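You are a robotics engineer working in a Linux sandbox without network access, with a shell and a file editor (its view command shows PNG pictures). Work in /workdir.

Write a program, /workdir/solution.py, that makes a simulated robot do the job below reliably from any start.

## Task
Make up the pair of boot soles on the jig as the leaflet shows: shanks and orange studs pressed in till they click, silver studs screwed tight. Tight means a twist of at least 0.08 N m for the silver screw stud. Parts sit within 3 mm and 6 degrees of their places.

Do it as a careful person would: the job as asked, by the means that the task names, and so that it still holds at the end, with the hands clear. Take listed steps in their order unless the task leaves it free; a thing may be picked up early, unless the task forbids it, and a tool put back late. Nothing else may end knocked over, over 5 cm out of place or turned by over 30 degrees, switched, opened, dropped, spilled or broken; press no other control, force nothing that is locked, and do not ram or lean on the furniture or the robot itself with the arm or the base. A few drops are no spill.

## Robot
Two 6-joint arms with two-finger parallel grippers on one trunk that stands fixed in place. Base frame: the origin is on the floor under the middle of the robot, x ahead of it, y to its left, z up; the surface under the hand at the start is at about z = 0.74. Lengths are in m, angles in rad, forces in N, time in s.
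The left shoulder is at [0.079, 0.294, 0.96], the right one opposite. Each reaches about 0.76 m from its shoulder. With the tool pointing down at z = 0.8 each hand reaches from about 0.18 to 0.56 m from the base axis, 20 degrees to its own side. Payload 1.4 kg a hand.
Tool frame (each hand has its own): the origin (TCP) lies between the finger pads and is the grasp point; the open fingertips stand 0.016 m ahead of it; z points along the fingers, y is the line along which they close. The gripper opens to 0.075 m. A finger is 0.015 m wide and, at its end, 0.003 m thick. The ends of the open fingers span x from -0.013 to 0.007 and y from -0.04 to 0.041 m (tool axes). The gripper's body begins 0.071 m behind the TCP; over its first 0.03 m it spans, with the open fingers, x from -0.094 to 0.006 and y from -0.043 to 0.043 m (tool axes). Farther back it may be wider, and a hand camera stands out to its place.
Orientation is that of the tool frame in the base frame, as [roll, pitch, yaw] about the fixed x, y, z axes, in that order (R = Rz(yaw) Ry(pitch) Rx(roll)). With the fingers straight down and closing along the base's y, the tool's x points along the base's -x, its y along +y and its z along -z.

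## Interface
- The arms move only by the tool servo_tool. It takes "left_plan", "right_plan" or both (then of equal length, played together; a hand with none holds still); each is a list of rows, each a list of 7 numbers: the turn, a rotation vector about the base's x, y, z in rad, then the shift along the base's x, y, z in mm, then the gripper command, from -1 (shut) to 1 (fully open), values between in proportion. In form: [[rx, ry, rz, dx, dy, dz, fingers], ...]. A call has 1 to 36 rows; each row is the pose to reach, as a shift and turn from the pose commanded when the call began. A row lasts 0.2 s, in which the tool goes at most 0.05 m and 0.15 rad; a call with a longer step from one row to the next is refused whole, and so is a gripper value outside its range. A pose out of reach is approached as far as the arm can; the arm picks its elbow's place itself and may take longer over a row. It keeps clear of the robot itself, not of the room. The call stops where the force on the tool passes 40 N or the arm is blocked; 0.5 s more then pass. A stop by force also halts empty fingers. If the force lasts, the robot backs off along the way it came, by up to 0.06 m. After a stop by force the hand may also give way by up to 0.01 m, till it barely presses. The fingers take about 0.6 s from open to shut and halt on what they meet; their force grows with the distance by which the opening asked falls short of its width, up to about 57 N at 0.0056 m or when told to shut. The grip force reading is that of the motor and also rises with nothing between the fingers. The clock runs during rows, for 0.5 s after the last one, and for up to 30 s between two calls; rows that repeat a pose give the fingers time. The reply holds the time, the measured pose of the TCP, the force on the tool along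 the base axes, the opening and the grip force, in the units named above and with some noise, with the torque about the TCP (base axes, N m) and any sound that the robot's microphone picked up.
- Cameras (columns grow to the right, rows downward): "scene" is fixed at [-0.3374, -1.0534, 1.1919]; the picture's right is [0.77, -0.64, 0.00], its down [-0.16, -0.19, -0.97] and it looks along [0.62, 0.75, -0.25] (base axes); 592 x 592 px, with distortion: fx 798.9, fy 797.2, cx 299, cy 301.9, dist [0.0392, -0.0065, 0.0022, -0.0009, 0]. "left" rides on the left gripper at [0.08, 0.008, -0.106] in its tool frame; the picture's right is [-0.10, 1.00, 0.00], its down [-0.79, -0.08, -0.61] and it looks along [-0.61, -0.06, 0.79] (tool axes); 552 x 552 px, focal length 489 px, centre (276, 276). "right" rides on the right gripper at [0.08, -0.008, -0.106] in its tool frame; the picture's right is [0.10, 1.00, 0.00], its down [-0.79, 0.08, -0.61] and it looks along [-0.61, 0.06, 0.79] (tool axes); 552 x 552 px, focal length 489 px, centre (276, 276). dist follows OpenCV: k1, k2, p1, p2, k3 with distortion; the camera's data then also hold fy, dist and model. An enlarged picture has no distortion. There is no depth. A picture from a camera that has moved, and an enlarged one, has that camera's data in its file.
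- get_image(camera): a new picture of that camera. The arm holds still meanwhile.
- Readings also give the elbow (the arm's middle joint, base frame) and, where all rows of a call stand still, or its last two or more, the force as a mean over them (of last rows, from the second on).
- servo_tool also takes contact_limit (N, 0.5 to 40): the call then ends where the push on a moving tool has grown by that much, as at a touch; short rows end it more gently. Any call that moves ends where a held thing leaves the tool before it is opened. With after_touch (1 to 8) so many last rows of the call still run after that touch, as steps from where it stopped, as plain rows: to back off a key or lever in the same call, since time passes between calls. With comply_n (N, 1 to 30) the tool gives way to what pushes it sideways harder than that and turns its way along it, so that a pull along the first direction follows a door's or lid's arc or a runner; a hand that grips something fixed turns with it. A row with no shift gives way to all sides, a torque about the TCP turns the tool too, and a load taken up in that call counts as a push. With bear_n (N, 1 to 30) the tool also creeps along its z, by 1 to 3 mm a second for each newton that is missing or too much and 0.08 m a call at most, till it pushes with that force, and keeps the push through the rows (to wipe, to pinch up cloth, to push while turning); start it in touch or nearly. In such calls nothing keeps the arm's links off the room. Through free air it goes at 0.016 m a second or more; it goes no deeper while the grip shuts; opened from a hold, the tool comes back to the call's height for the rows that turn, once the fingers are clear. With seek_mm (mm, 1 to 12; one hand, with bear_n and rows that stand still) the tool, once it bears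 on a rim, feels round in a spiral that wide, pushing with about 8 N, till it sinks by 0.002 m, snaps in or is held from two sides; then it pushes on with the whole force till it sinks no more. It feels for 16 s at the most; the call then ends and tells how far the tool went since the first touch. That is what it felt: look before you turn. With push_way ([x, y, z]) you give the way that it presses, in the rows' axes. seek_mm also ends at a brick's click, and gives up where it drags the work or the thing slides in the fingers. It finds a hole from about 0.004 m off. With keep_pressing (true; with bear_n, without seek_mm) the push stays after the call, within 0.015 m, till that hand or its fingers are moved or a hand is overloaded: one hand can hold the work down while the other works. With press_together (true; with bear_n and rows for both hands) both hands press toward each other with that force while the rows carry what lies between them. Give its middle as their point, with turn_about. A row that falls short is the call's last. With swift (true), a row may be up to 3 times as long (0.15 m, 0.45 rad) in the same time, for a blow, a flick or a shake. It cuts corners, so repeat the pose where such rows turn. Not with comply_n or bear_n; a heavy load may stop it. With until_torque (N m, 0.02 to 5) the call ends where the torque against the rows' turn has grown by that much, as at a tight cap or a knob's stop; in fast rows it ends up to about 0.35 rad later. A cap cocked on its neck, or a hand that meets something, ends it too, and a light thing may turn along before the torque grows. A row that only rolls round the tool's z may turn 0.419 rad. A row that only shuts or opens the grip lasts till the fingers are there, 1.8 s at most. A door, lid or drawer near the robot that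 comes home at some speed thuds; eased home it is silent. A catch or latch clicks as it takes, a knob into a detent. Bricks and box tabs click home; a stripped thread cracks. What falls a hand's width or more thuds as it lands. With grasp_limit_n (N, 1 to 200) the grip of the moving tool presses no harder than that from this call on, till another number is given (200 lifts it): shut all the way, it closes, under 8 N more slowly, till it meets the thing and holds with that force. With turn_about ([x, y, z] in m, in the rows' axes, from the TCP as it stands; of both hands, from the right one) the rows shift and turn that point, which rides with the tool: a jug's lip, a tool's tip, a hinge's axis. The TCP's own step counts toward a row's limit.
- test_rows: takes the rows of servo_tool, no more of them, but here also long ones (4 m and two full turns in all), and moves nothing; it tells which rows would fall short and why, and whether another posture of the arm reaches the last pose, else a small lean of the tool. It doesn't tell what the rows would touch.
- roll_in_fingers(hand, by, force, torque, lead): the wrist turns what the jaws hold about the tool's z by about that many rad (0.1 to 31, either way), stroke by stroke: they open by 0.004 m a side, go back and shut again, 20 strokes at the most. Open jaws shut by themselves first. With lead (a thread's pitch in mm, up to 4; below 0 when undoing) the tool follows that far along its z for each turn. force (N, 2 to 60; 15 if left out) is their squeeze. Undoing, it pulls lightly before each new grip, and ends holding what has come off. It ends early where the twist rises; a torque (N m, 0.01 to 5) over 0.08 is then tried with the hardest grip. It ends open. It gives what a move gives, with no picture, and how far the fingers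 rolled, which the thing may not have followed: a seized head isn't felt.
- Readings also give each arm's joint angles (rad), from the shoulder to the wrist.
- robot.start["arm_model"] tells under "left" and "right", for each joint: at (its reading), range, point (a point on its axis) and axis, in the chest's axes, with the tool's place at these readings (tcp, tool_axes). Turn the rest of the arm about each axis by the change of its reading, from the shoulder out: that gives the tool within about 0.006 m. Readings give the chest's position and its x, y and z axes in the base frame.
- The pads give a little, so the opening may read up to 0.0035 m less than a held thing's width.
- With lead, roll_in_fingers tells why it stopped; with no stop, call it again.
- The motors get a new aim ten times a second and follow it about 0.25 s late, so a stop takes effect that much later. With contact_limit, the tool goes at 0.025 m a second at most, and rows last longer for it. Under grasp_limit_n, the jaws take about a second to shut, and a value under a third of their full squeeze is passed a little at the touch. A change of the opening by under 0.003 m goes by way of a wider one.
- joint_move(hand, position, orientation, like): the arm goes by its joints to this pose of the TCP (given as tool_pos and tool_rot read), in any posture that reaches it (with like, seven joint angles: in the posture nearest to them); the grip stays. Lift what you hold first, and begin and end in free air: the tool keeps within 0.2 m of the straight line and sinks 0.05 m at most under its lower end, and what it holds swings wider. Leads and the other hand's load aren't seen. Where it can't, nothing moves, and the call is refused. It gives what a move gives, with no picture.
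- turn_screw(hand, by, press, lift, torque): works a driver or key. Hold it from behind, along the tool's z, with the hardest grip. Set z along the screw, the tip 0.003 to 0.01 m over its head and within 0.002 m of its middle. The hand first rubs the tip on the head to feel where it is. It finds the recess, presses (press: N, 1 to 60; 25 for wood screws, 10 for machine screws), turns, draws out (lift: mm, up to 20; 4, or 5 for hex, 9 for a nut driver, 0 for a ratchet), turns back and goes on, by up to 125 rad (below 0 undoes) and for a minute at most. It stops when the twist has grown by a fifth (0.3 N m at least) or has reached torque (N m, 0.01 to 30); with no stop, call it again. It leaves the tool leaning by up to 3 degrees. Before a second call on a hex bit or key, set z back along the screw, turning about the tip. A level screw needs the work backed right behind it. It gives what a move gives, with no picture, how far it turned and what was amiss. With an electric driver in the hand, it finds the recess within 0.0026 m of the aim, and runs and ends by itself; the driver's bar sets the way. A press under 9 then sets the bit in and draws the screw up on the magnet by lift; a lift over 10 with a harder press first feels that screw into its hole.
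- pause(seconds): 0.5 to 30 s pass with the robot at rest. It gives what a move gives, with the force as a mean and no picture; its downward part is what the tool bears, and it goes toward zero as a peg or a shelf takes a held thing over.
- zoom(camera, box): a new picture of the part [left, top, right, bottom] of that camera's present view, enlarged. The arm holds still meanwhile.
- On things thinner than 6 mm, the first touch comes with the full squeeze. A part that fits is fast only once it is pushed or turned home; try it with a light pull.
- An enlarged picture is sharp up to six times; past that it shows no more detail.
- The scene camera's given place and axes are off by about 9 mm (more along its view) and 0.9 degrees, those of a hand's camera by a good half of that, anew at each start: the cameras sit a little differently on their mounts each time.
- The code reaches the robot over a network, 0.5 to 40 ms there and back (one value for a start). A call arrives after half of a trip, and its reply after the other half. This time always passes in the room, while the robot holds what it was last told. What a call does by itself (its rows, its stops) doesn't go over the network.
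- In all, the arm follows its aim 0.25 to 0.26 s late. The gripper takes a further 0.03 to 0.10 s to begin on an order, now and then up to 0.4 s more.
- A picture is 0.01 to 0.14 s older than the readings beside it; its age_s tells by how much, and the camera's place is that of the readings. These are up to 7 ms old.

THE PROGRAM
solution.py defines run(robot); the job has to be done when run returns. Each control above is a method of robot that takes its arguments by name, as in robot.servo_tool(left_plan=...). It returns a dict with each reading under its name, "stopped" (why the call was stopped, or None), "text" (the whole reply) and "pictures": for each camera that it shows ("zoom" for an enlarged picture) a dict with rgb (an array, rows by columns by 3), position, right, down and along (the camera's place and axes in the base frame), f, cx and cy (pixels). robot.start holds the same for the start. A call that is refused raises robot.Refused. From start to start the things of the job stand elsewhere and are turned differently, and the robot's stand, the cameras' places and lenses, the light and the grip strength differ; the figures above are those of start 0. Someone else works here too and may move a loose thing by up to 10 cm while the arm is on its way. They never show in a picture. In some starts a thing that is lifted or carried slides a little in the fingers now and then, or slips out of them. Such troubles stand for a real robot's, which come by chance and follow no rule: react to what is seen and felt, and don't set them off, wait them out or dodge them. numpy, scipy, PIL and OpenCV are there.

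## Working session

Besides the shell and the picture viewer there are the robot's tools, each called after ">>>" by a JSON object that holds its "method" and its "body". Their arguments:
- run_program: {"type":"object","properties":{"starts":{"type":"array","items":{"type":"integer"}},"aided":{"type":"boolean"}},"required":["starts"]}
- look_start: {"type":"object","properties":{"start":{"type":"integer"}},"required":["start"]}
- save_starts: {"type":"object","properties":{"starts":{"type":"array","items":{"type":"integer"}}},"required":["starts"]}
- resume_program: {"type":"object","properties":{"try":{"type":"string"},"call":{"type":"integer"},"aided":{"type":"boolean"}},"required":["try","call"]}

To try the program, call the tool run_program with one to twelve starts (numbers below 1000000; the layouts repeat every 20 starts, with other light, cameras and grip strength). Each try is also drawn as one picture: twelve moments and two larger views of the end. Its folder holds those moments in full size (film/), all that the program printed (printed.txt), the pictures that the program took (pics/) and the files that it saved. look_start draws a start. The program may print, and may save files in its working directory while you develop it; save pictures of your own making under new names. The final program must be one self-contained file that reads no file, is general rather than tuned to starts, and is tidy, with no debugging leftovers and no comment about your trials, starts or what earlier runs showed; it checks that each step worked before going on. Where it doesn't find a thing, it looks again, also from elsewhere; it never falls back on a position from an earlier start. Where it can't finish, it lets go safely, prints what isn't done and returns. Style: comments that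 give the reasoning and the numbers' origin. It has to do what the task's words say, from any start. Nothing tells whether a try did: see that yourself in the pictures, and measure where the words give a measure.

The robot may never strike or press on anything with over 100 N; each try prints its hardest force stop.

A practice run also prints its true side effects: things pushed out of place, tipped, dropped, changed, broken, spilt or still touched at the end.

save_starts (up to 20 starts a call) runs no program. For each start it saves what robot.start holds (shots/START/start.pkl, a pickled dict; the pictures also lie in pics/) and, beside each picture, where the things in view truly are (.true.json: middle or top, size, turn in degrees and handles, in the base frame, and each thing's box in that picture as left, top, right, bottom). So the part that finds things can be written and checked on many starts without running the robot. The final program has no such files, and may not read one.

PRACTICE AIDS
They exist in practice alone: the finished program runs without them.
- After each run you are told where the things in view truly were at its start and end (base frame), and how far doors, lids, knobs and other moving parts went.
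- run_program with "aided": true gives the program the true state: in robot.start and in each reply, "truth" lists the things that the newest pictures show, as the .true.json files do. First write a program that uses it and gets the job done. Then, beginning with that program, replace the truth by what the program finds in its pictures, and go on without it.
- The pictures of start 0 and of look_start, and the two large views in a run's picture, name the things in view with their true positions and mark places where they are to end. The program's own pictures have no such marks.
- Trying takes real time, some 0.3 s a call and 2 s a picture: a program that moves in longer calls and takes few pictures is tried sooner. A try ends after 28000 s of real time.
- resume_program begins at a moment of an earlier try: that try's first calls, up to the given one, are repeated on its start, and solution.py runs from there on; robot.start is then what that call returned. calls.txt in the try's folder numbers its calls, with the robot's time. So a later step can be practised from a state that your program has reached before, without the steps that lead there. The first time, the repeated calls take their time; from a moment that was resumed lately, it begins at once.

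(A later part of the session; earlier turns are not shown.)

```bash
cd /workdir && ls && wc -l src/*.py && cat src/a_geom.py src/b_parts.py
```

```text
__pycache__
build.sh
dev
mont.py
pics
runs
shots
show.py
sl.sh
solution.py
src
src_v1
src_v2
src_v3
src_v4
start0
  117 src/a_geom.py
   73 src/b_parts.py
  416 src/c_vision.py
   47 src/d_joints.py
  228 src/e_arm.py
  387 src/f_work.py
 1268 total
import cv2
import numpy as np
from scipy.optimize import least_squares
from scipy.spatial.transform import Rotation

MM = 1e-3
DEG = np.pi / 180
UP = np.array([0.0, 0.0, 1.0])
inv = np.linalg.inv
norm = np.linalg.norm


class Trouble(Exception):
    """A step that did not work; the message says what was seen or felt."""


# ---------------------------------------------------------------- geometry

def rot(v):
    """Rotation matrix of a rotation vector."""
    a = norm(v)
    if a < 1e-12:
        return np.eye(3)
    x, y, z = np.asarray(v) / a
    k = np.array([[0, -z, y], [z, 0, -x], [-y, x, 0]])
    return np.eye(3) + np.sin(a) * k + (1 - np.cos(a)) * k @ k


def rotvec(R):
    return Rotation.from_matrix(R).as_rotvec()


def squared(R):
    """The rotation nearest to a matrix of rounded numbers."""
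    u, _, vt = np.linalg.svd(R)
    return u @ vt


def pose(p=(0, 0, 0), R=None):
    T = np.eye(4)
    T[:3, 3] = p
    if R is not None:
        T[:3, :3] = R
    return T


def flat(x, y, z, yaw=0.0):
    """Pose of a thing that lies level."""
    return pose([x, y, z], rot(UP * yaw))


def at(T, P):
    return np.asarray(P) @ T[:3, :3].T + T[:3, 3]


def raised(T, dz):
    return pose(UP * dz) @ T


def about(point, turn):
    """The motion that turns by a rotation vector about a point."""
    R = rot(turn)
    return pose(point - R @ point, R)


def gap(A, B):
    """The shift and the turn, in base axes, that lead from pose A to pose B."""
    return np.r_[B[:3, 3] - A[:3, 3], rotvec(B[:3, :3] @ A[:3, :3].T)]


def nudged(T, step):
    return pose(T[:3, 3] + step[:3], rot(step[3:]) @ T[:3, :3])


def yaw_of(T):
    return np.arctan2(T[1, 0], T[0, 0])


def heading_of(tool):
    """Where the fingers point, seen from above: square to the line along which they close."""
    return np.arctan2(-tool[0, 1], tool[1, 1])


def lean_of(T):
    return np.arccos(np.clip(T[2, 2], -1, 1))


def wrap(a, period=2 * np.pi):
    return (a + period / 2) % period - period / 2


def circle(r, z=0.0, n=32, centre=(0, 0)):
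    """Points round a level circle, anticlockwise from above."""
    a = np.arange(n) * 2 * np.pi / n
    return np.c_[centre[0] + r * np.cos(a), centre[1] + r * np.sin(a), np.full(n, z)]


def along(corners, step, closed=True):
    """Evenly spread points on a polyline, with the line's direction at each."""
    ends = np.roll(corners, -1, 0) if closed else corners[1:]
    d = ends - corners[:len(ends)]
    length = norm(d, axis=1)
    run = np.r_[0, np.cumsum(length)]
    s = np.arange(step / 2, run[-1], step)
    i = np.searchsorted(run, s) - 1
    return corners[i] + d[i] * ((s - run[i]) / length[i])[:, None], d[i] / length[i, None]


def hand_pose(point, heading, tilt, roll=0.0, held=(0, 0, 0)):
    """Tool pose that brings the tool point `held` to `point`.

    The fingers point down and lean by `tilt` toward `heading`, and close level, across the
    heading. `roll` leans them to the left of the heading."""
    R = rot(UP * heading) @ rot([roll, 0, 0]) @ rot([0, -tilt, 0]) @ np.diag([-1.0, 1, -1])
    return pose(point - R @ np.asarray(held, float), R)


# ---------------------------------------------------------------- the parts
# Sizes were measured in enlarged pictures. A sole's frame has its origin on the top face, at
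# the hole for the heel pin, and x toward the toe. The right sole is given; the left mirrors it.

TABLE_Z = 0.7395
BOARD_Z = TABLE_Z + 13 * MM
JIG_Z = TABLE_Z + 12 * MM
SOLE_THICK = 9 * MM
SOLE_X = [-71, -65, -59, -52.5, -46, -27, -18, -1, 9, 27, 36, 46, 56, 66, 76, 85, 95, 104, 114,
          130, 139, 151, 161, 169, 176, 183]
SOLE_INNER = [11.7, 23.1, 28.2, 31.5, 32, 32, 31, 27.4, 25.5, 22.2, 21.2, 21.5, 24.6, 29, 33.3,
              38.4, 43, 44, 43.8, 43.1, 42, 38.8, 35.2, 30.8, 25.3, 15.4]
SOLE_OUTER = [-11.7, -23.1, -28.2, -31.5, -32, -32, -31, -28.4, -28, -28.4, -28.8, -29.7, -32.4,
              -35.7, -38.5, -41.4, -43.5, -43.9, -43.1, -40.3, -37.7, -32, -25.9, -19.4, -11.6, 1.6]
PIN_HOLES = [(0, 0), (125, 2)]
SHANK_HOLES = [(30, -3), (70, -3)]
ORANGE_HOLES = [(148, 24), (148, -17), (102, 29), (102, -29)]
SILVER_HOLES = [(-43, 19), (-43, -19)]
RING_RADIUS = 9 * MM
HEEL_PIN, TOE_PIN = 24 * MM, 12 * MM        # heights over the jig
PIN_Y = 54 * MM                             # the heel pins stand this far to each side of the jig's middle
PLATE = np.array([[-75, -114.6, 0], [186, -114.6, 0], [186, 114.6, 0], [-75, 114.6, 0]]) * MM      # the jig's top
SIDES = {"left": 1, "right": -1}
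MIDDLE = np.array([50, 0, 0]) * MM          # of a sole, and of the jig, in their own frames
BENCH = ((0.25, 0.8), (-0.65, 0.65))        # the part of the bench that the arms can reach


def on_sole(side, xy):
    """Points of the right sole, in mm, in the frame of this side's sole."""
    xy = np.array(xy, float)
    return np.concatenate([xy * [MM, -SIDES[side] * MM], np.zeros(xy.shape[:-1] + (1,))], -1)


def sole_outline(side):
    """Anticlockwise from above."""
    xy = np.r_[np.c_[SOLE_X, SOLE_OUTER], np.c_[SOLE_X, SOLE_INNER][::-1]]
    return on_sole(side, xy if side == "right" else xy[::-1])


def sole_seat(side):
    """A seated sole in the jig's frame, whose origin is on its top, between the heel pins."""
    return pose([0, SIDES[side] * PIN_Y, SOLE_THICK])


def lathe(profile):
    return np.vstack([circle(r * MM, z * MM) for r, z in profile])


def slab(length, width, height):
    """Corners of a block with rounded ends and a bevelled top: long along x, its underside at z = 0."""
    def ring(radius, z):
        arc = circle(radius, n=24) @ rot(UP * np.pi / 24).T
        return arc + np.sign(arc) * [length / 2 - 4.5, width / 2 - 4.5, 0] + UP * z
    return np.vstack([ring(4.5, 0), ring(4.5, height - 0.6), ring(3.9, height)]) * MM


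# Convex bodies, each with its origin in the middle of the face that it rests on.
ORANGE_BODY = lathe([(7.5, 0), (7.3, 7), (5.2, 13), (4.6, 13.5)])
HEXAGON, HEXAGON_HEIGHT = circle(8.66 * MM, n=6), 9 * MM
SILVER_CONE = lathe([(7, 9), (5.1, 15.4), (4.5, 16)])
SILVER_BODY = np.vstack([HEXAGON, HEXAGON + UP * HEXAGON_HEIGHT, SILVER_CONE])
SHANK_BODY = slab(56, 13.4, 8.6)
BAR_BODY = slab(132, 18, 10)
PEG_LENGTH, ORANGE_PEG_LENGTH = 7 * MM, 6.5 * MM

# A finger's outline as its camera sees it, in tool axes with y counted from the pad: the outer
# edge from root to tip, the tip, and the pad's slanted back edge.
FINGER = np.array([[8.0, 19.2, -40], [7.7, 7.5, -10.9], [7.5, 2.6, 17.2], [6.6, 0, 16],
                   [-6.9, 0.2, 16], [-53, 2.3, -40]]) * MM
CORNER = np.array([8.2, 0, 16.5]) * MM      # the fingertips' lowest point when the tool leans forward
FULL_OPENING = 0.075
```

```bash
cd /workdir && cat src/c_vision.py
```

```text
# ---------------------------------------------------------------- pictures

class View:
    """One picture, the camera's pose as the arm believes it, and what hides the scene in it."""

    def __init__(self, picture, camera):
        self.picture, self.rgb = picture, np.asarray(picture["rgb"])
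        self.f = picture["f"]
        self.centre = np.array([picture["cx"], picture["cy"]], float)
        self.camera = camera
        self.hidden = np.zeros(self.rgb.shape[:2], np.uint8)
        self.channels = {}

    def channel(self, name):
        """Ratios of colours, as logarithms: they change little with the light."""
        if name not in self.channels:
            colour = np.log(self.rgb.astype(np.float32) + 12)
            r, g, b = colour.transpose(2, 0, 1)
            self.channels[name] = np.ascontiguousarray({
                "blue": b - r, "orange": r - g, "yellow": g - b, "grey": b - g, "red": r, "deep": b,
                "dark": -np.maximum(r, b), "ink": -(r + g + b) / 3, "colour": colour}[name])
        return self.channels[name]

    def project(self, T, P):
        Q = at(inv(self.camera) @ T, P)
        return Q[..., :2] / np.maximum(Q[..., 2:], 5 * MM) * self.f + self.centre

    def sample(self, image, uv, outside=np.nan):
        m = (uv - 0.5).astype(np.float32).reshape(len(uv), -1, 2)
        values = cv2.remap(image, m, None, cv2.INTER_LINEAR, borderValue=(outside,) * 3)
        return values.reshape(uv.shape[:-1] + image.shape[2:])

    def sees(self, uv):
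        return self.sample(self.hidden, uv, 255) == 0

    def hide(self, T, P, convex=True, margin=3):
        """Marks the pixels that a body covers."""
        uv = np.round(self.project(T, P)).astype(np.int32)
        uv = cv2.convexHull(uv) if convex else uv
        cv2.fillPoly(self.hidden, [uv], 255)
        cv2.polylines(self.hidden, [uv], True, 255, 2 * margin + 1)

    def ground(self, uv, z):
        """Where a pixel's ray meets the level z."""
        ray = self.camera[:3, :3] @ np.r_[(np.asarray(uv) - self.centre) / self.f, 1]
        return self.camera[:3, 3] + ray * (z - self.camera[2, 3]) / min(ray[2], -1e-3)

    def plan(self, image, z, area, cell):
        """An image laid out on the level z as seen from above; nan where it is not seen."""
        x, y = np.meshgrid(np.arange(*area[0], cell), np.arange(*area[1], cell))
        uv = self.project(np.eye(4), np.stack([x, y, np.full(x.shape, z)], -1))
        return np.where(self.sees(uv), self.sample(image, uv), np.nan)


class Marks:
    """Points on a thing's contours, with the contour's direction D at each.

    Kind "edge": the channel is higher on the left of D, seen from the camera; kind "line": it is
    higher on a stripe `width` wide; kind "step": the colour changes in any way. Less contrast than `least` does not count."""

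    def __init__(self, P, D, channel, kind, least, width=0.0):
        self.P, self.D, self.channel, self.kind, self.least, self.width = P, D, channel, kind, least, width

    def placed(self, T):
        return Marks(at(T, self.P), self.D @ T[:3, :3].T, self.channel, self.kind, self.least, self.width)

    def only(self, keep):
        return Marks(self.P[keep], self.D[keep], self.channel, self.kind, self.least, self.width)

    def beside(self, view, T, body):
        """Those marks that lie outside a convex body's silhouette."""
        hull = cv2.convexHull(view.project(T, body).astype(np.float32))
        return self.only(np.array([cv2.pointPolygonTest(hull, (float(u), float(v)), True) < -1
                                   for u, v in view.project(T, self.P)], bool))

    def lay(self, view, T):
        """The points in sight, their pixels, and the contour's outward normals there."""
        uv = view.project(T, self.P)
        t = view.project(T, self.P + self.D * 0.1 * MM) - uv
        n = np.c_[-t[:, 1], t[:, 0]] / np.maximum(norm(t, axis=1), 1e-9)[:, None]
        ok = view.sees(uv) if len(uv) else np.zeros(0, bool)
        return self.P[ok], uv[ok], n[ok]

    def contrast(self, view, uv, n, blur):
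        """How well the picture shows this kind of contour at these pixels."""
        key = (self.channel, blur)
        if key not in view.channels:
            view.channels[key] = cv2.GaussianBlur(view.channel(self.channel), (0, 0), blur)
        image = view.channels[key]
        gap = 2.5 * blur + self.width * view.f / 0.4 if self.kind == "line" else 1.5 * blur
        inner, outer = view.sample(image, uv - gap * n), view.sample(image, uv + gap * n)
        c = inner - outer
        if self.kind == "line":
            c = view.sample(image, uv) - (inner + outer) / 2 - abs(c) / 4
        elif self.kind == "step":
            c = norm(c, axis=-1)
        return np.nan_to_num(c) / self.least * view.sees(uv)

    def trace(self, view, uv, n, reach):
        """Along each normal, the offset in pixels of the best contour, and whether there is one."""
        s = np.arange(-reach - 0.5, reach + 0.6, 0.5)
        c = self.contrast(view, uv[:, None] + n[:, None] * s[:, None], n[:, None], 0.8)
        peak = (c[:, 1:-1] >= c[:, :-2]) & (c[:, 1:-1] > c[:, 2:])
        i = 1 + np.argmax(peak * c[:, 1:-1] * (1 - 0.5 * (s[1:-1] / reach) ** 2), 1)
        rows = np.arange(len(c))
        a, b, d = c[rows, i - 1], c[rows, i], c[rows, i + 1]
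        offset = s[i] + 0.25 * (a - d) / np.minimum(a - 2 * b + d, -1e-6)
        return offset, (b > 1) & peak[rows, i - 1]


class Fit:
    """A thing's pose from its contours in a view, held near a guess.

    `marks(view, T)` lists the contours; `slack` is how far the guess may be off, as three shifts
    along and three turns about the thing's own axes through `pivot`. Afterwards T is the pose and
    share the part of the contour in sight that was met.

    Blur makes every edge show up to a pixel inside or outside its place. On a part 60 pixels wide
    that would pass for 4 mm of depth, so each kind of edge has its swell as a further unknown."""

    def __init__(self, view, marks, guess, slack, pivot=(0, 0, 0), search=14):
        self.view, self.marks, self.guess, self.pivot = view, marks, guess, np.asarray(pivot, float)
        swells = [0.7 if m.kind == "edge" else 0.3 if m.kind == "step" else 0.05 for m in marks(view, guess)]
        self.slack = np.r_[slack, swells]
        self.x = np.zeros(len(self.slack))
        self.share, self.count, self.doubt = 0.0, 0, self.slack
        if search > 4:
            self.slide(search)
        for reach in [r for r in (16, 11, 7) if r < search * 0.6] + [5, 3.5, 2.5, 2]:
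            self.refine(reach)
        self.T = self.moved(self.x)

    def moved(self, x):
        return self.guess @ pose(x[:3]) @ about(self.pivot, x[3:6])

    def laid(self):
        """For each kind of contour in sight: it, its points, their pixels and normals, and its number."""
        T = self.moved(self.x)
        found = [(m, *m.lay(self.view, T)) for m in self.marks(self.view, T)]
        return [(*f, np.full(len(f[1]), k)) for k, f in enumerate(found) if len(f[1])]

    def slide(self, search):
        """Slides the whole pattern over the picture first, so that no contour takes its neighbour's place."""
        laid = self.laid()
        if not laid:
            return
        step = max(1.0, search / 12)
        g = np.arange(-12, 13) * step
        shifts = np.stack(np.meshgrid(g, g), -1).reshape(-1, 2)
        score = sum(np.clip(m.contrast(self.view, uv[:, None] + shifts, n[:, None], step), 0, 2).sum(0)
                    for m, _, uv, n, _ in laid)
        best = shifts[np.argmax(score * (1 - 0.15 * (norm(shifts, axis=1) / search) ** 2))]
        P, uv, n, kind = (np.concatenate([f[k] for f in laid]) for k in (1, 2, 3, 4))
        self.solve(P, uv + best, n, kind, 3 * step)

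    def refine(self, reach):
        laid = self.laid()
        if not laid:
            return
        traced = [m.trace(self.view, uv, n, reach) for m, _, uv, n, _ in laid]
        P, uv, n, kind = (np.concatenate([f[k] for f in laid]) for k in (1, 2, 3, 4))
        offset, ok = (np.concatenate([t[k] for t in traced]) for k in (0, 1))
        miss = self.solve(P[ok], (uv + n * offset[:, None])[ok], n[ok], kind[ok], reach / 3.5)
        self.count = int((abs(miss) < 1.2).sum())
        self.share = self.count / len(P)

    def solve(self, P, uv, n, kind, scale):
        """Gauss-Newton steps in which a point counts the less the farther it is off."""
        def misses(x):
            return ((self.view.project(self.moved(x), P) - uv) * n).sum(1) + x[6:][kind]
        for _ in range(5):
            r = misses(self.x)
            J = np.c_[np.stack([(misses(self.x + d) - r) / 1e-6 for d in np.eye(6, len(self.x)) * 1e-6], 1),
                      np.eye(len(self.x) - 6)[kind]]
            w = 1 / (1 + (r / scale) ** 2) / (2 * scale) ** 2
            H = J.T @ (J * w[:, None]) + np.diag(self.slack ** -2.0)
            self.x = self.x - np.linalg.solve(H, J.T @ (w * r) + self.x / self.slack ** 2)
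        self.doubt = np.sqrt(np.diag(inv(H)))
        return misses(self.x)


def slack(shift, lift, lean, turn):
    """Room for a fit: level and upright shifts in mm, lean and turn in degrees."""
    return [shift * MM, shift * MM, lift * MM, lean * DEG, lean * DEG, turn * DEG]


def rim(view, T, body, channel, least, kind="edge", step=2.5):
    """Marks on the silhouette of a convex body, `step` pixels apart."""
    uv = view.project(T, body).astype(np.float32)
    order = cv2.convexHull(uv, clockwise=True, returnPoints=False)[:, 0]
    run = np.r_[0, np.cumsum(norm(np.roll(uv[order], -1, 0) - uv[order], axis=1))]
    s = np.arange(step / 2, run[-1], max(step, run[-1] / 250))
    i = np.searchsorted(run, s) - 1
    a, d = body[order[i]], body[np.roll(order, -1)[i]] - body[order[i]]
    return Marks(a + d * ((s - run[i]) / np.diff(run)[i])[:, None], d / norm(d, axis=1)[:, None],
                 channel, kind, least)


def rounds(centres, radius, step):
    parts = [along(circle(radius, c[2], 96, c), step) for c in centres]
    return np.vstack([p[0] for p in parts]), np.vstack([p[1] for p in parts])


def sole_marks(side):
    """The painted rings, the holes' mouths and the top face's edge."""
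    studs = on_sole(side, ORANGE_HOLES + SILVER_HOLES)
    rings = Marks(*rounds(studs, RING_RADIUS, 1.5 * MM), "red", "line", 0.1, 1 * MM)
    mouths = [rounds(on_sole(side, PIN_HOLES), 3.9 * MM, 1.5 * MM), rounds(studs, 3.1 * MM, 1.5 * MM),
              rounds(on_sole(side, SHANK_HOLES), 2.8 * MM, 1.5 * MM)]
    holes = Marks(np.vstack([m[0] for m in mouths]), -np.vstack([m[1] for m in mouths]), "deep", "edge", 0.2)
    P, D = along(sole_outline(side), 3 * MM)

    def marks(view, T, floor=None):
        # Where the side wall shows, the edge is a step to darker blue; elsewhere to another colour.
        wall = (np.cross(D, UP) * (at(inv(T), view.camera[:3, 3]) - P)).sum(1) > 0
        return [rings, holes, Marks(P[wall], D[wall], "deep", "edge", 0.12),
                Marks(P[~wall], D[~wall], "blue", "edge", 0.25)]
    return marks


def silver_marks(view, T, floor=None):
    """The steel mirrors what is round it, so any change of colour counts: on the hexagon's
    edges that face the camera, and on the cone's outline."""
    eye = at(inv(T), view.camera[:3, 3])
    P, D = along(HEXAGON, 0.8 * MM)
    foot = Marks(P, D, "colour", "step", 0.12)
    facing = (np.cross(D, UP) * (eye - P)).sum(1) > 0
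    shoulder = foot.placed(pose(UP * HEXAGON_HEIGHT))
    return [foot.only(facing), shoulder.only(facing), shoulder.only(~facing).beside(view, T, SILVER_CONE),
            rim(view, T, SILVER_CONE, "colour", 0.12, "step")]


def pegged_marks(body, channel, least, pegs):
    """The outline of a body and, as far as they show over the level `floor`, of its pegs."""
    def marks(view, T, floor=np.inf):
        found = [rim(view, T, body, channel, least)]
        for place, length in pegs:
            peg = lathe([(2.8, 0), (2.8, 1.3 - length / MM), (1.5, -length / MM)]) + place
            found[0] = found[0].beside(view, T, peg)
            side = rim(view, T, peg, channel, least).beside(view, T, body)
            found.append(side.only(at(T, side.P)[:, 2] > floor))
        return found
    return marks


def bar_marks(view, T, floor=None):
    P, D = rounds([(x, 0, BAR_BODY[:, 2].max()) for x in (-PIN_Y, PIN_Y)], 3.9 * MM, 1 * MM)
    return [rim(view, T, BAR_BODY, "yellow", 0.15), Marks(P, -D, "red", "edge", 0.15)]


def print_marks(side):
    """The outline of a sole, printed on the jig."""
    return Marks(*along(sole_outline(side), 3 * MM), "ink", "line", 0.025, 0.5 * MM).placed(
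        pose([0, SIDES[side] * PIN_Y, 0]))


def plate_sides():
    P, D = along(PLATE, 4 * MM)
    return Marks(P, D, "grey", "edge", 0.08).only(abs(D[:, 0]) > 0.5)


def sight_jig(view):
    """First the grey plate, which faces the robot give or take; then its edges; then the print."""
    T = find_shape(view, view.channel("grey") > -0.22, PLATE, JIG_Z, np.arange(-40, 41, 4) * DEG)
    edges = Marks(*along(PLATE, 4 * MM), "grey", "edge", 0.08)
    T = Fit(view, lambda *_: [edges], T, slack(15, 12, 4, 4), MIDDLE, 36).T
    prints = [print_marks(side) for side in SIDES]
    fit = Fit(view, lambda *_: prints, T, slack(8, 8, 3, 3), MIDDLE, 24)
    return fit if good(fit, 200, 0.7) else None


def finger_points(opening, sign):
    return (FINGER + [0, opening / 2, 0]) * [1, sign, 1]


def finger_marks(opening):
    parts = []
    for sign in (1, -1):
        F = finger_points(opening, sign)
        for a, b, n in zip(F, F[1:], (14, 14, 4, 8, 16)):
            t = np.linspace(0.3, 0.6, n) if n == 4 else np.linspace(0.1, 0.85, n)
            parts.append((a + t[:, None] * (b - a), np.tile(sign * (b - a) / norm(b - a), (n, 1))))
    return Marks(np.vstack([p[0] for p in parts]), np.vstack([p[1] for p in parts]), "dark", "edge", 0.15)


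def hide_gripper(view, T, opening, margin=3):
    for sign in (1, -1):
        F = finger_points(opening, sign)
        root = np.array([[8 * MM, sign * (opening / 2 + 30 * MM), -66 * MM], [8 * MM, sign * opening / 2, -66 * MM],
                         [-75 * MM, sign * (opening / 2 + 2 * MM), -66 * MM]])
        pad = F[3] - UP * 27 * MM
        view.hide(T, np.vstack([F[1:5], pad, F[4] + (F[5] - F[4]) * 0.48]), margin=margin)
        view.hide(T, np.vstack([F[:2], pad, F[4] + (F[5] - F[4]) * 0.48, root]), margin=margin)
    view.hide(T, np.array([[x, y, z] for x, z in ((6, -54), (20, -85)) for y in (-90, 90)]) * MM)


def find_shape(view, mask, outline, z, yaws):
    """The pose at which a level outline best covers a colour mask and leaves its surroundings free."""
    cell, size, found = 2 * MM, 100, []
    plan = np.nan_to_num(view.plan(mask.astype(np.float32) * 2 - 1, z, BENCH, cell)).astype(np.float32)
    for yaw in yaws:
        corners = np.round(((outline - MIDDLE) @ rot(UP * yaw).T)[:, :2] / cell + size).astype(np.int32)
        pattern = np.zeros((2 * size + 1,) * 2, np.float32)
        cv2.polylines(pattern, [corners], True, -0.7, 9)
        cv2.fillPoly(pattern, [corners], 1)
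        _, score, _, (i, j) = cv2.minMaxLoc(cv2.filter2D(plan, -1, pattern, borderType=cv2.BORDER_CONSTANT))
        found.append((score, BENCH[0][0] + i * cell, BENCH[1][0] + j * cell, z, yaw))
    return flat(*max(found)[1:]) @ pose(-MIDDLE)


def find_bodies(view, mask, body, z, yaws=(0.0,)):
    """Poses, on the level z, at which a convex body's silhouette covers a blob of the mask."""
    mask = cv2.morphologyEx((mask & (view.hidden == 0)).astype(np.uint8), cv2.MORPH_OPEN, np.ones((3, 3)))
    count, labels, stats, centres = cv2.connectedComponentsWithStats(mask)
    found = []
    for k in np.flatnonzero(stats[1:, cv2.CC_STAT_AREA] > 60) + 1:
        x, y, _ = view.ground(centres[k] + 0.5, z + body[:, 2].max() / 2)
        blob, best = labels == k, (0, None)
        for yaw in yaws:
            drawn = np.zeros_like(mask)
            uv = view.project(flat(x, y, z, yaw), body) - 0.5
            cv2.fillPoly(drawn, [cv2.convexHull(np.round(uv).astype(np.int32))], 1)
            drawn = (drawn > 0) & (view.hidden == 0)
            best = max(best, ((drawn & blob).sum() / (drawn | blob).sum(), flat(x, y, z, yaw)), key=lambda b: b[0])
        if best[0] > 0.5:
            found.append(best[1])
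    return found


def good(fit, count, share=0.6):
    return fit.count >= count and fit.share >= share


class Part:
    """A kind of loose part: its shape and looks, and how the fingers may take it.

    It is gripped across its x axis, at `waist`, where it is `width` wide, and looks the same again
    after a turn by `period`. `pins` lists where it meets what it is put on, as (point, height over
    its seat at which they meet). A part that stands free may be gripped askew by one of `skews`,
    since the closing fingers turn it; one that stands in holes by fingers that lean by `rolls`."""

    waist, middle = np.eye(4), np.zeros(3)
    skews = rolls = (0,)
    least_tilt = 25
    pegged = True
    sure = 0.75         # the share of its contours that a true fit meets
    top = 0.0           # height of its origin over the ground

    def __init__(self, name, body, width, period, pins, mask, marks, **more):
        self.name, self.body, self.width, self.period = name, body, width * MM, period * DEG
        self.pins, self.mask, self.marks = pins, mask, marks
        self.entered = 2 * MM
        self.__dict__.update(more)

    def hide(self, view, T):
        view.hide(T, self.body)

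    def settled(self, T):
        """A measured pose, made level on the board or the table if it is nearly that."""
        for z in (BOARD_Z + self.top, TABLE_Z + self.top):
            if abs(at(T, self.middle)[2] - z) < 4 * MM and lean_of(T) < 2 * DEG:
                return flat(*T[:2, 3], z, yaw_of(T))
        return T

    def find(self, view):
        guesses = find_bodies(view, self.mask(view), self.body, BOARD_Z, np.arange(0, self.period, 6 * DEG))
        fits = [Fit(view, self.marks, T, slack(4, 0.5, 0.1, 5), search=8) for T in guesses]
        return [fit.T for fit in fits if good(fit, 20, 0.5)]


class Sole(Part):
    """Gripped at its waist, whose sides are parallel but run 3 degrees askew."""

    def __init__(self, side):
        self.outline, self.side = sole_outline(side), side
        super().__init__(
            side + " sole", np.vstack([self.outline, self.outline - UP * SOLE_THICK]), 51, 360,
            list(zip(on_sole(side, PIN_HOLES), (HEEL_PIN, TOE_PIN))), lambda view: view.channel("blue") > 0.35, sole_marks(side), middle=MIDDLE, skews=(0, 10, 20),
            waist=pose(on_sole(side, (34, -3.8)) - UP * SOLE_THICK, rot(UP * SIDES[side] * 3 * DEG)),
            least_tilt=28, top=SOLE_THICK, pegged=False)

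    def hide(self, view, T):
        for z in (0, -SOLE_THICK / 2, -SOLE_THICK):
            view.hide(T, self.outline + UP * z, convex=False)

    def sight(self, view):
        T = find_shape(view, self.mask(view), self.outline, BOARD_Z + SOLE_THICK, np.arange(-90, 90, 4) * DEG)
        fit = Fit(view, self.marks, T, slack(15, 12, 4, 4), MIDDLE, 28)
        return fit if good(fit, 300, 0.7) else None

    def find(self, view):
        fit = self.sight(view)
        return [fit.T] if fit else []


def above_ground(view, channel):
    """A channel less its middle value in the picture, which is the wood's."""
    return view.channel(channel) - np.median(view.channel(channel)[view.hidden == 0])


# The masks' limits lie about halfway between the wood and the part.
SOLES = {side: Sole(side) for side in SIDES}
BAR = Part("clamp bar", BAR_BODY, 18, 180, [(np.array([x, 0, 0]), HEEL_PIN - SOLE_THICK) for x in (-PIN_Y, PIN_Y)],
           lambda v: (v.channel("yellow") > 0.75) & (v.channel("orange") < 0.5), bar_marks,
           skews=range(0, 55, 3), pegged=False)
SHANK_PEGS = [(np.array([x * MM, 0, 0]), PEG_LENGTH) for x in (-20, 20)]
SHANK = Part("shank", SHANK_BODY, 13.4, 180, SHANK_PEGS, lambda v: above_ground(v, "dark") > 0.7,
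             pegged_marks(SHANK_BODY, "dark", 0.2, SHANK_PEGS), rolls=range(0, 18, 2))
ORANGE_PEG = [(np.zeros(3), ORANGE_PEG_LENGTH)]
ORANGE = Part("orange stud", ORANGE_BODY, 15, 6, ORANGE_PEG, lambda v: v.channel("orange") > 0.55,
              pegged_marks(ORANGE_BODY, "orange", 0.12, ORANGE_PEG))
# The TCP lies 44 mm beside the wrist's axis and 185 mm below its middle. Leaning by 13 degrees
# puts the wrist right over the stud, so that it does the screwing nearly alone.
SILVER = Part("silver stud", SILVER_BODY, 15, 60, [(np.zeros(3), PEG_LENGTH)],
              lambda v: (above_ground(v, "grey") > 0.07) & (above_ground(v, "dark") < 0.9), silver_marks,
              least_tilt=13, entered=0.6 * MM, sure=0.6)
```

```bash
cd /workdir && cat src/d_joints.py src/e_arm.py
```

```text
# ---------------------------------------------------------------- the arms

class Joints:
    """One arm's kinematics, from the model that the robot gives."""

    USED = [0, 1, 3, 4, 5, 6]       # the third of the seven joints is a dummy
    # Straighter than this the elbow gains under 10 mm of reach, and the robot's own solver balks.
    STRAIGHTEST = 0.6

    def __init__(self, model, chest):
        self.home = np.array(model["at"])[self.USED]
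        self.low, self.high = (np.array(model["range"])[self.USED] + [0.04, -0.04]).T
        self.low[2] = self.STRAIGHTEST
        self.points = at(chest, model["point"])[self.USED]
        axes = np.array(model["axis"])[self.USED] @ chest[:3, :3].T
        self.axes = axes / norm(axes, axis=1)[:, None]
        self.tool = chest @ pose(model["tcp"], squared(np.array(model["tool_axes"]).T))

    def forward(self, q):
        """The tool's pose, and how it shifts and turns with each joint."""
        T, axes, points = np.eye(4), [], []
        for axis, point, angle in zip(self.axes, self.points, q - self.home):
            axes.append(T[:3, :3] @ axis)
            points.append(at(T, point))
            T = T @ about(point, axis * angle)
        T = T @ self.tool
        return T, np.vstack([np.cross(axes, T[:3, 3] - points).T, np.transpose(axes)])

    def place(self, q):
        return self.forward(q)[0]

    def solve(self, T, q, limits=True):
        """Joint angles for a pose, starting from q. Out of reach, the lean gives way before the place."""
        weight = np.array([1, 1, 1, 0.1, 0.1, 0.1])
        low, high = (self.low, self.high) if limits else (-np.inf, np.inf)
        for _ in range(40):
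            now, J = self.forward(q)
            e, J = weight * gap(now, T), weight[:, None] * J
            step = np.linalg.solve(J.T @ J + 1e-6 * np.eye(6), J.T @ e)
            free = ~((q <= low) & (step < 0) | (q >= high) & (step > 0))
            step = np.linalg.solve((J * free).T @ (J * free) + 1e-6 * np.eye(6), (J * free).T @ e)
            q = np.clip(q + step * min(1, 0.3 / max(abs(step).max(), 1e-9)), low, high)
            if abs(step).max() < 1e-4:
                break
        return q


def camera_pose(picture):
    return pose(picture["position"], squared(np.array([picture[k] for k in ("right", "down", "along")]).T))


class Arm:
    """One arm with its camera. `read` is the tool's pose as the motors tell it, T as it truly is."""

    # What the readings do not show, and how large it may be: an offset in each joint, the droop
    # of the three pitch joints at full reach, and a lean of the whole arm.
    ERROR_SPREAD = np.array([1.5, 1.5, 1.5, 2, 2.5, 2.5, 1, 1, 1, 1, 1.5]) * DEG
    # The first joint has some 3 mm of play and the others stick. Coming down at this slant, always
    # outward and round the same way, leaves every joint in the same state at each arrival.
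    SLANT = 0.3
    STIFFNESS = np.array([80, 80, 80, 13, 11, 11])      # N m per rad: torque readings over the joints' lag
    TRAVEL_Z = TABLE_Z + 0.085      # of the TCP: fingers and load clear the pins by 25 mm or more

    def __init__(self, robot, side):
        start = robot.start
        self.robot, self.side, self.sign = robot, side, SIDES[side]
        chest = pose(start["chest position"], squared(np.transpose(start["chest axes"])))
        self.joints = Joints(start["arm_model"][side], chest)
        self.errors = np.zeros(len(self.ERROR_SPREAD))
        self.note(start)
        self.sent = self.rest = self.read
        self.grip, self.heard = 1.0, ""
        self.lead = np.zeros(6)     # by how much a command must lead the tool at the foot of the slant
        self.mount = inv(self.read) @ camera_pose(start["pictures"][side])

    def note(self, reply):
        self.reply = reply
        self.opening = reply[self.side + "_grip_width"]
        self.read = pose(reply[self.side + "_tool_pos"],
                         Rotation.from_euler("xyz", reply[self.side + "_tool_rot"]).as_matrix())
        self.q = self.joints.solve(self.read, np.array(reply[self.side + "_joint angles"])[Joints.USED], False)

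    @property
    def T(self):
        return self.truly(self.q, self.errors)

    def truly(self, q, errors):
        lever = -self.joints.forward(q)[1][2, 1:4] / 0.4
        T = self.joints.place(q + errors[:6] + np.r_[0, errors[6:9] * lever, 0, 0])
        return about(self.joints.points[0], [*errors[9:], 0]) @ T

    def angles(self, T):
        """The joint readings at which the tool truly has this pose, or comes nearest to it."""
        q = self.joints.solve(T, self.joints.home)
        for _ in range(2):
            q = self.joints.solve(nudged(T, gap(self.truly(q, self.errors), self.joints.place(q))), q)
        return q

    def aim(self, T):
        return self.joints.place(self.angles(T))

    def reaches(self, T):
        """With 6 mm to spare, for what the next picture may add."""
        T = pose(self.outward(T) * 6 * MM) @ T
        miss = gap(self.truly(self.angles(T), self.errors), T)
        return norm(miss[:3]) < 0.5 * MM and norm(miss[3:]) < 0.4 * DEG

    def bearing(self, T):
        """The heading from the shoulder to a pose."""
        x, y, _ = T[:3, 3] - self.joints.points[0]
        return np.arctan2(y, x)

    def outward(self, T):
        return rot(UP * self.bearing(T))[:, 0]

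    def over(self, T, height):
        """The pose on the slanted way down to T."""
        return pose(rot(UP * self.bearing(T)) @ [-self.SLANT, self.sign * self.SLANT, 1] * height) @ T

    def send(self, poses, **options):
        """Plays commanded poses, one a row, and returns why the call stopped early, if it did."""
        self.heard = ""
        for first in range(0, len(poses), 36):
            part = poses[first:first + 36]
            steps = [gap(self.sent, T) for T in part]
            rows = [[float(x) for x in (*s[3:], *s[:3] / MM, self.grip)] for s in steps]
            try:
                self.note(self.robot.servo_tool(**{self.side + "_plan": rows}, **options))
            except self.robot.Refused as refusal:
                raise Trouble(f"the {self.side} arm refused a move: {refusal}")
            self.heard += str(self.reply.get("heard") or "")
            self.sent = part[-1]
            if self.reply["stopped"]:
                self.sent = self.read
                return self.reply["stopped"]

    def play(self, poses):
        """Ends with two rows at rest, so that the readings hold for the next picture."""
        stopped = self.send(poses + poses[-1:] * 2)
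        if stopped:
            raise Trouble(f"the {self.side} arm was stopped: {stopped}")

    @staticmethod
    def rows_for(start, end, pace):
        way = gap(start, end)
        return int(max(norm(way[:3]) / pace, norm(way[3:]) / 0.125)) + 1

    def line(self, start, end, pace):
        """Commanded poses along a straight line, all within reach."""
        n, poses, q = self.rows_for(start, end, pace), [], self.q
        for t in np.arange(1, n) / n:
            q = self.joints.solve(nudged(start, gap(start, end) * t), q)
            poses.append(self.joints.place(q))
        return poses + [end]

    def swing(self, start, end):
        """Commanded poses on the joints' own way, which never winds the wrist past its stops; kept from sagging."""
        a, b = (self.joints.solve(T, self.joints.home) for T in (start, end))
        floor, fine = min(start[2, 3], end[2, 3]), []
        for q in np.linspace(a, b, 100):
            T = self.joints.place(q)
            fine.append(self.joints.place(self.joints.solve(raised(T, max(0, floor - T[2, 3])), q)))
        poses = [start]
        for T, following in zip(fine, fine[1:] + [end]):
            if self.rows_for(poses[-1], following, 45 * MM) > 1:
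                poses += self.line(poses[-1], T, 45 * MM)
        return poses[1:] + self.line(poses[-1], end, 45 * MM)

    def go(self, T, opening=None):
        """Up, across and down the slant to T, to within the few millimetres that the arm trails."""
        def high(T):
            return self.aim(raised(T, max(0, self.TRAVEL_Z - T[2, 3])))
        lead, top, poses = self.over(T, 25 * MM), self.T, [self.sent]
        if top[2, 3] < self.TRAVEL_Z:       # slowly at first, while pegs or pins may still be in their holes
            top = raised(top, 22 * MM)
            poses += self.line(poses[-1], self.aim(top), 7 * MM)
        if opening is not None:             # only now, with the fingers clear of what they have let go
            self.send(poses[1:])
            self.set_jaws(opening)
            poses = [self.sent]
        way = gap(top, lead)
        if norm(way[:2]) > 25 * MM or norm(way[3:]) > 15 * DEG:
            poses += self.line(poses[-1], high(top), 25 * MM)
            poses += self.swing(poses[-1], high(lead))
        poses += self.line(poses[-1], self.aim(lead), 25 * MM)
        self.play(poses[1:] + self.line(poses[-1], self.aim(T), 7 * MM))
        self.lead = gap(self.T, T)

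    def land(self, T):
        """Backs off up the slant and comes down it anew, to rest at T, in the air. Returns the miss.

        Small corrections would be lost in the joints' friction or overshoot. A fresh approach with
        a corrected lead comes to rest within about 0.5 mm, and 1 mm in height."""
        poses = [self.sent]
        back = self.over(self.T, max(0, T[2, 3] + 12 * MM - self.T[2, 3]))
        for stop, pace in ((back, 12), (self.over(T, 17 * MM), 12), (self.over(T, 6 * MM), 7), (T, 3)):
            poses += self.line(poses[-1], self.reachable(nudged(self.aim(stop), self.lead)), pace * MM)
        self.rest = poses[-1]
        self.play(poses[1:])
        miss = gap(self.T, T)
        self.lead = self.lead + 0.6 * miss
        return miss[:3]

    def reachable(self, command):
        return self.joints.place(self.joints.solve(command, self.q))

    def creep(self, T):
        """Straight to a pose close by. The command keeps the lead that it has over the tool."""
        self.rest = self.reachable(nudged(self.sent, gap(self.T, T)))
        self.play(self.line(self.sent, self.rest, 3 * MM))

    def loaded(self, point, force):
        """The command that puts this force on a point, beyond what the command `rest` does.

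        A command that simply lies lower would send so soft an arm skating outward. Instead each
        joint's command leads by just the torque that the force needs, over its stiffness."""
        torques = self.joints.forward(self.q)[1].T @ np.r_[force, np.cross(point - self.T[:3, 3], force)]
        return self.joints.place(self.joints.solve(self.rest, self.q, False) + torques / self.STIFFNESS)

    def press(self, point, force, stir=0.0):
        """Pushes down at a point. Friction alone can hold a part on a chamfer; a sideways force
        `stir` that goes once round lets it slip in."""
        down, poses = -UP * force, [self.sent]
        ring = list(circle(stir, n=6) @ rot(UP * self.bearing(self.T)).T + down) if stir else []
        for load in [down] + ring + ring[:1] + [down] * bool(stir):
            poses += self.line(poses[-1], self.loaded(point, load), 15 * MM)
        return self.send(poses[1:] + poses[-1:] * 2)

    def fingertips(self):
        """Their lowest point."""
        tips = at(self.T, [CORNER * [a, 1, 1] + [0, b * self.opening / 2, 0] for a in (1, -1) for b in (1, -1)])
        return tips[np.argmin(tips[:, 2])]

    def twist(self):
        """The torque against a clockwise turn, seen from above."""
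        return self.reply[self.side + "_ft_torque"][2]

    def set_jaws(self, width):
        """Takes effect with the next rows."""
        self.grip = float(np.clip(2 * width / FULL_OPENING - 1, -1, 1))

    def jaws(self, width):
        self.set_jaws(width)
        self.send([self.sent] * 3)

    def look(self):
        picture = self.robot.get_image(camera=self.side)["pictures"][self.side]
        view = View(picture, self.T @ self.mount)
        hide_gripper(view, self.T, self.opening)
        return view

    def find_mount(self, view):
        """The camera's pose on the gripper, from the outline of the fingers in its picture."""
        bare, marks = View(view.picture, self.mount), finger_marks(self.opening)
        # The camera may sit 15 mm and a degree off its drawn place.
        fit = Fit(bare, lambda *_: [marks], np.eye(4), slack(6, 8, 0.35, 0.35), self.mount[:3, 3], search=48)
        return inv(fit.T) @ self.mount if fit.share > 0.7 else None

    def calibrate(self, sightings):
        """Finds the arm's errors from sightings (thing, its z, joint readings, its pose in the camera's
        frame): a thing lies level, and in one place from wherever it is seen."""
        n, things = len(self.errors), sorted({s[0] for s in sightings})
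        spread = np.array([0.8 * MM, 0.8 * MM, 0.4 * MM, 0.2 * DEG, 0.2 * DEG, 0.2 * DEG])
        first = {k: self.truly(q, self.errors) @ self.mount @ seen for k, _, q, seen in sightings}

        def misses(x):
            places = dict(zip(things, x[n:].reshape(-1, 3)))
            return np.concatenate([x[:n] / self.ERROR_SPREAD] + [
                gap(flat(*places[k][:2], z, places[k][2]), self.truly(q, x[:n]) @ self.mount @ seen) / spread
                for k, z, q, seen in sightings])
        x = np.concatenate([self.errors] + [[*first[k][:2, 3], yaw_of(first[k])] for k in things])
        x = least_squares(misses, x, loss="soft_l1", f_scale=3, xtol=1e-4, ftol=1e-4).x
        self.errors = x[:n]
```

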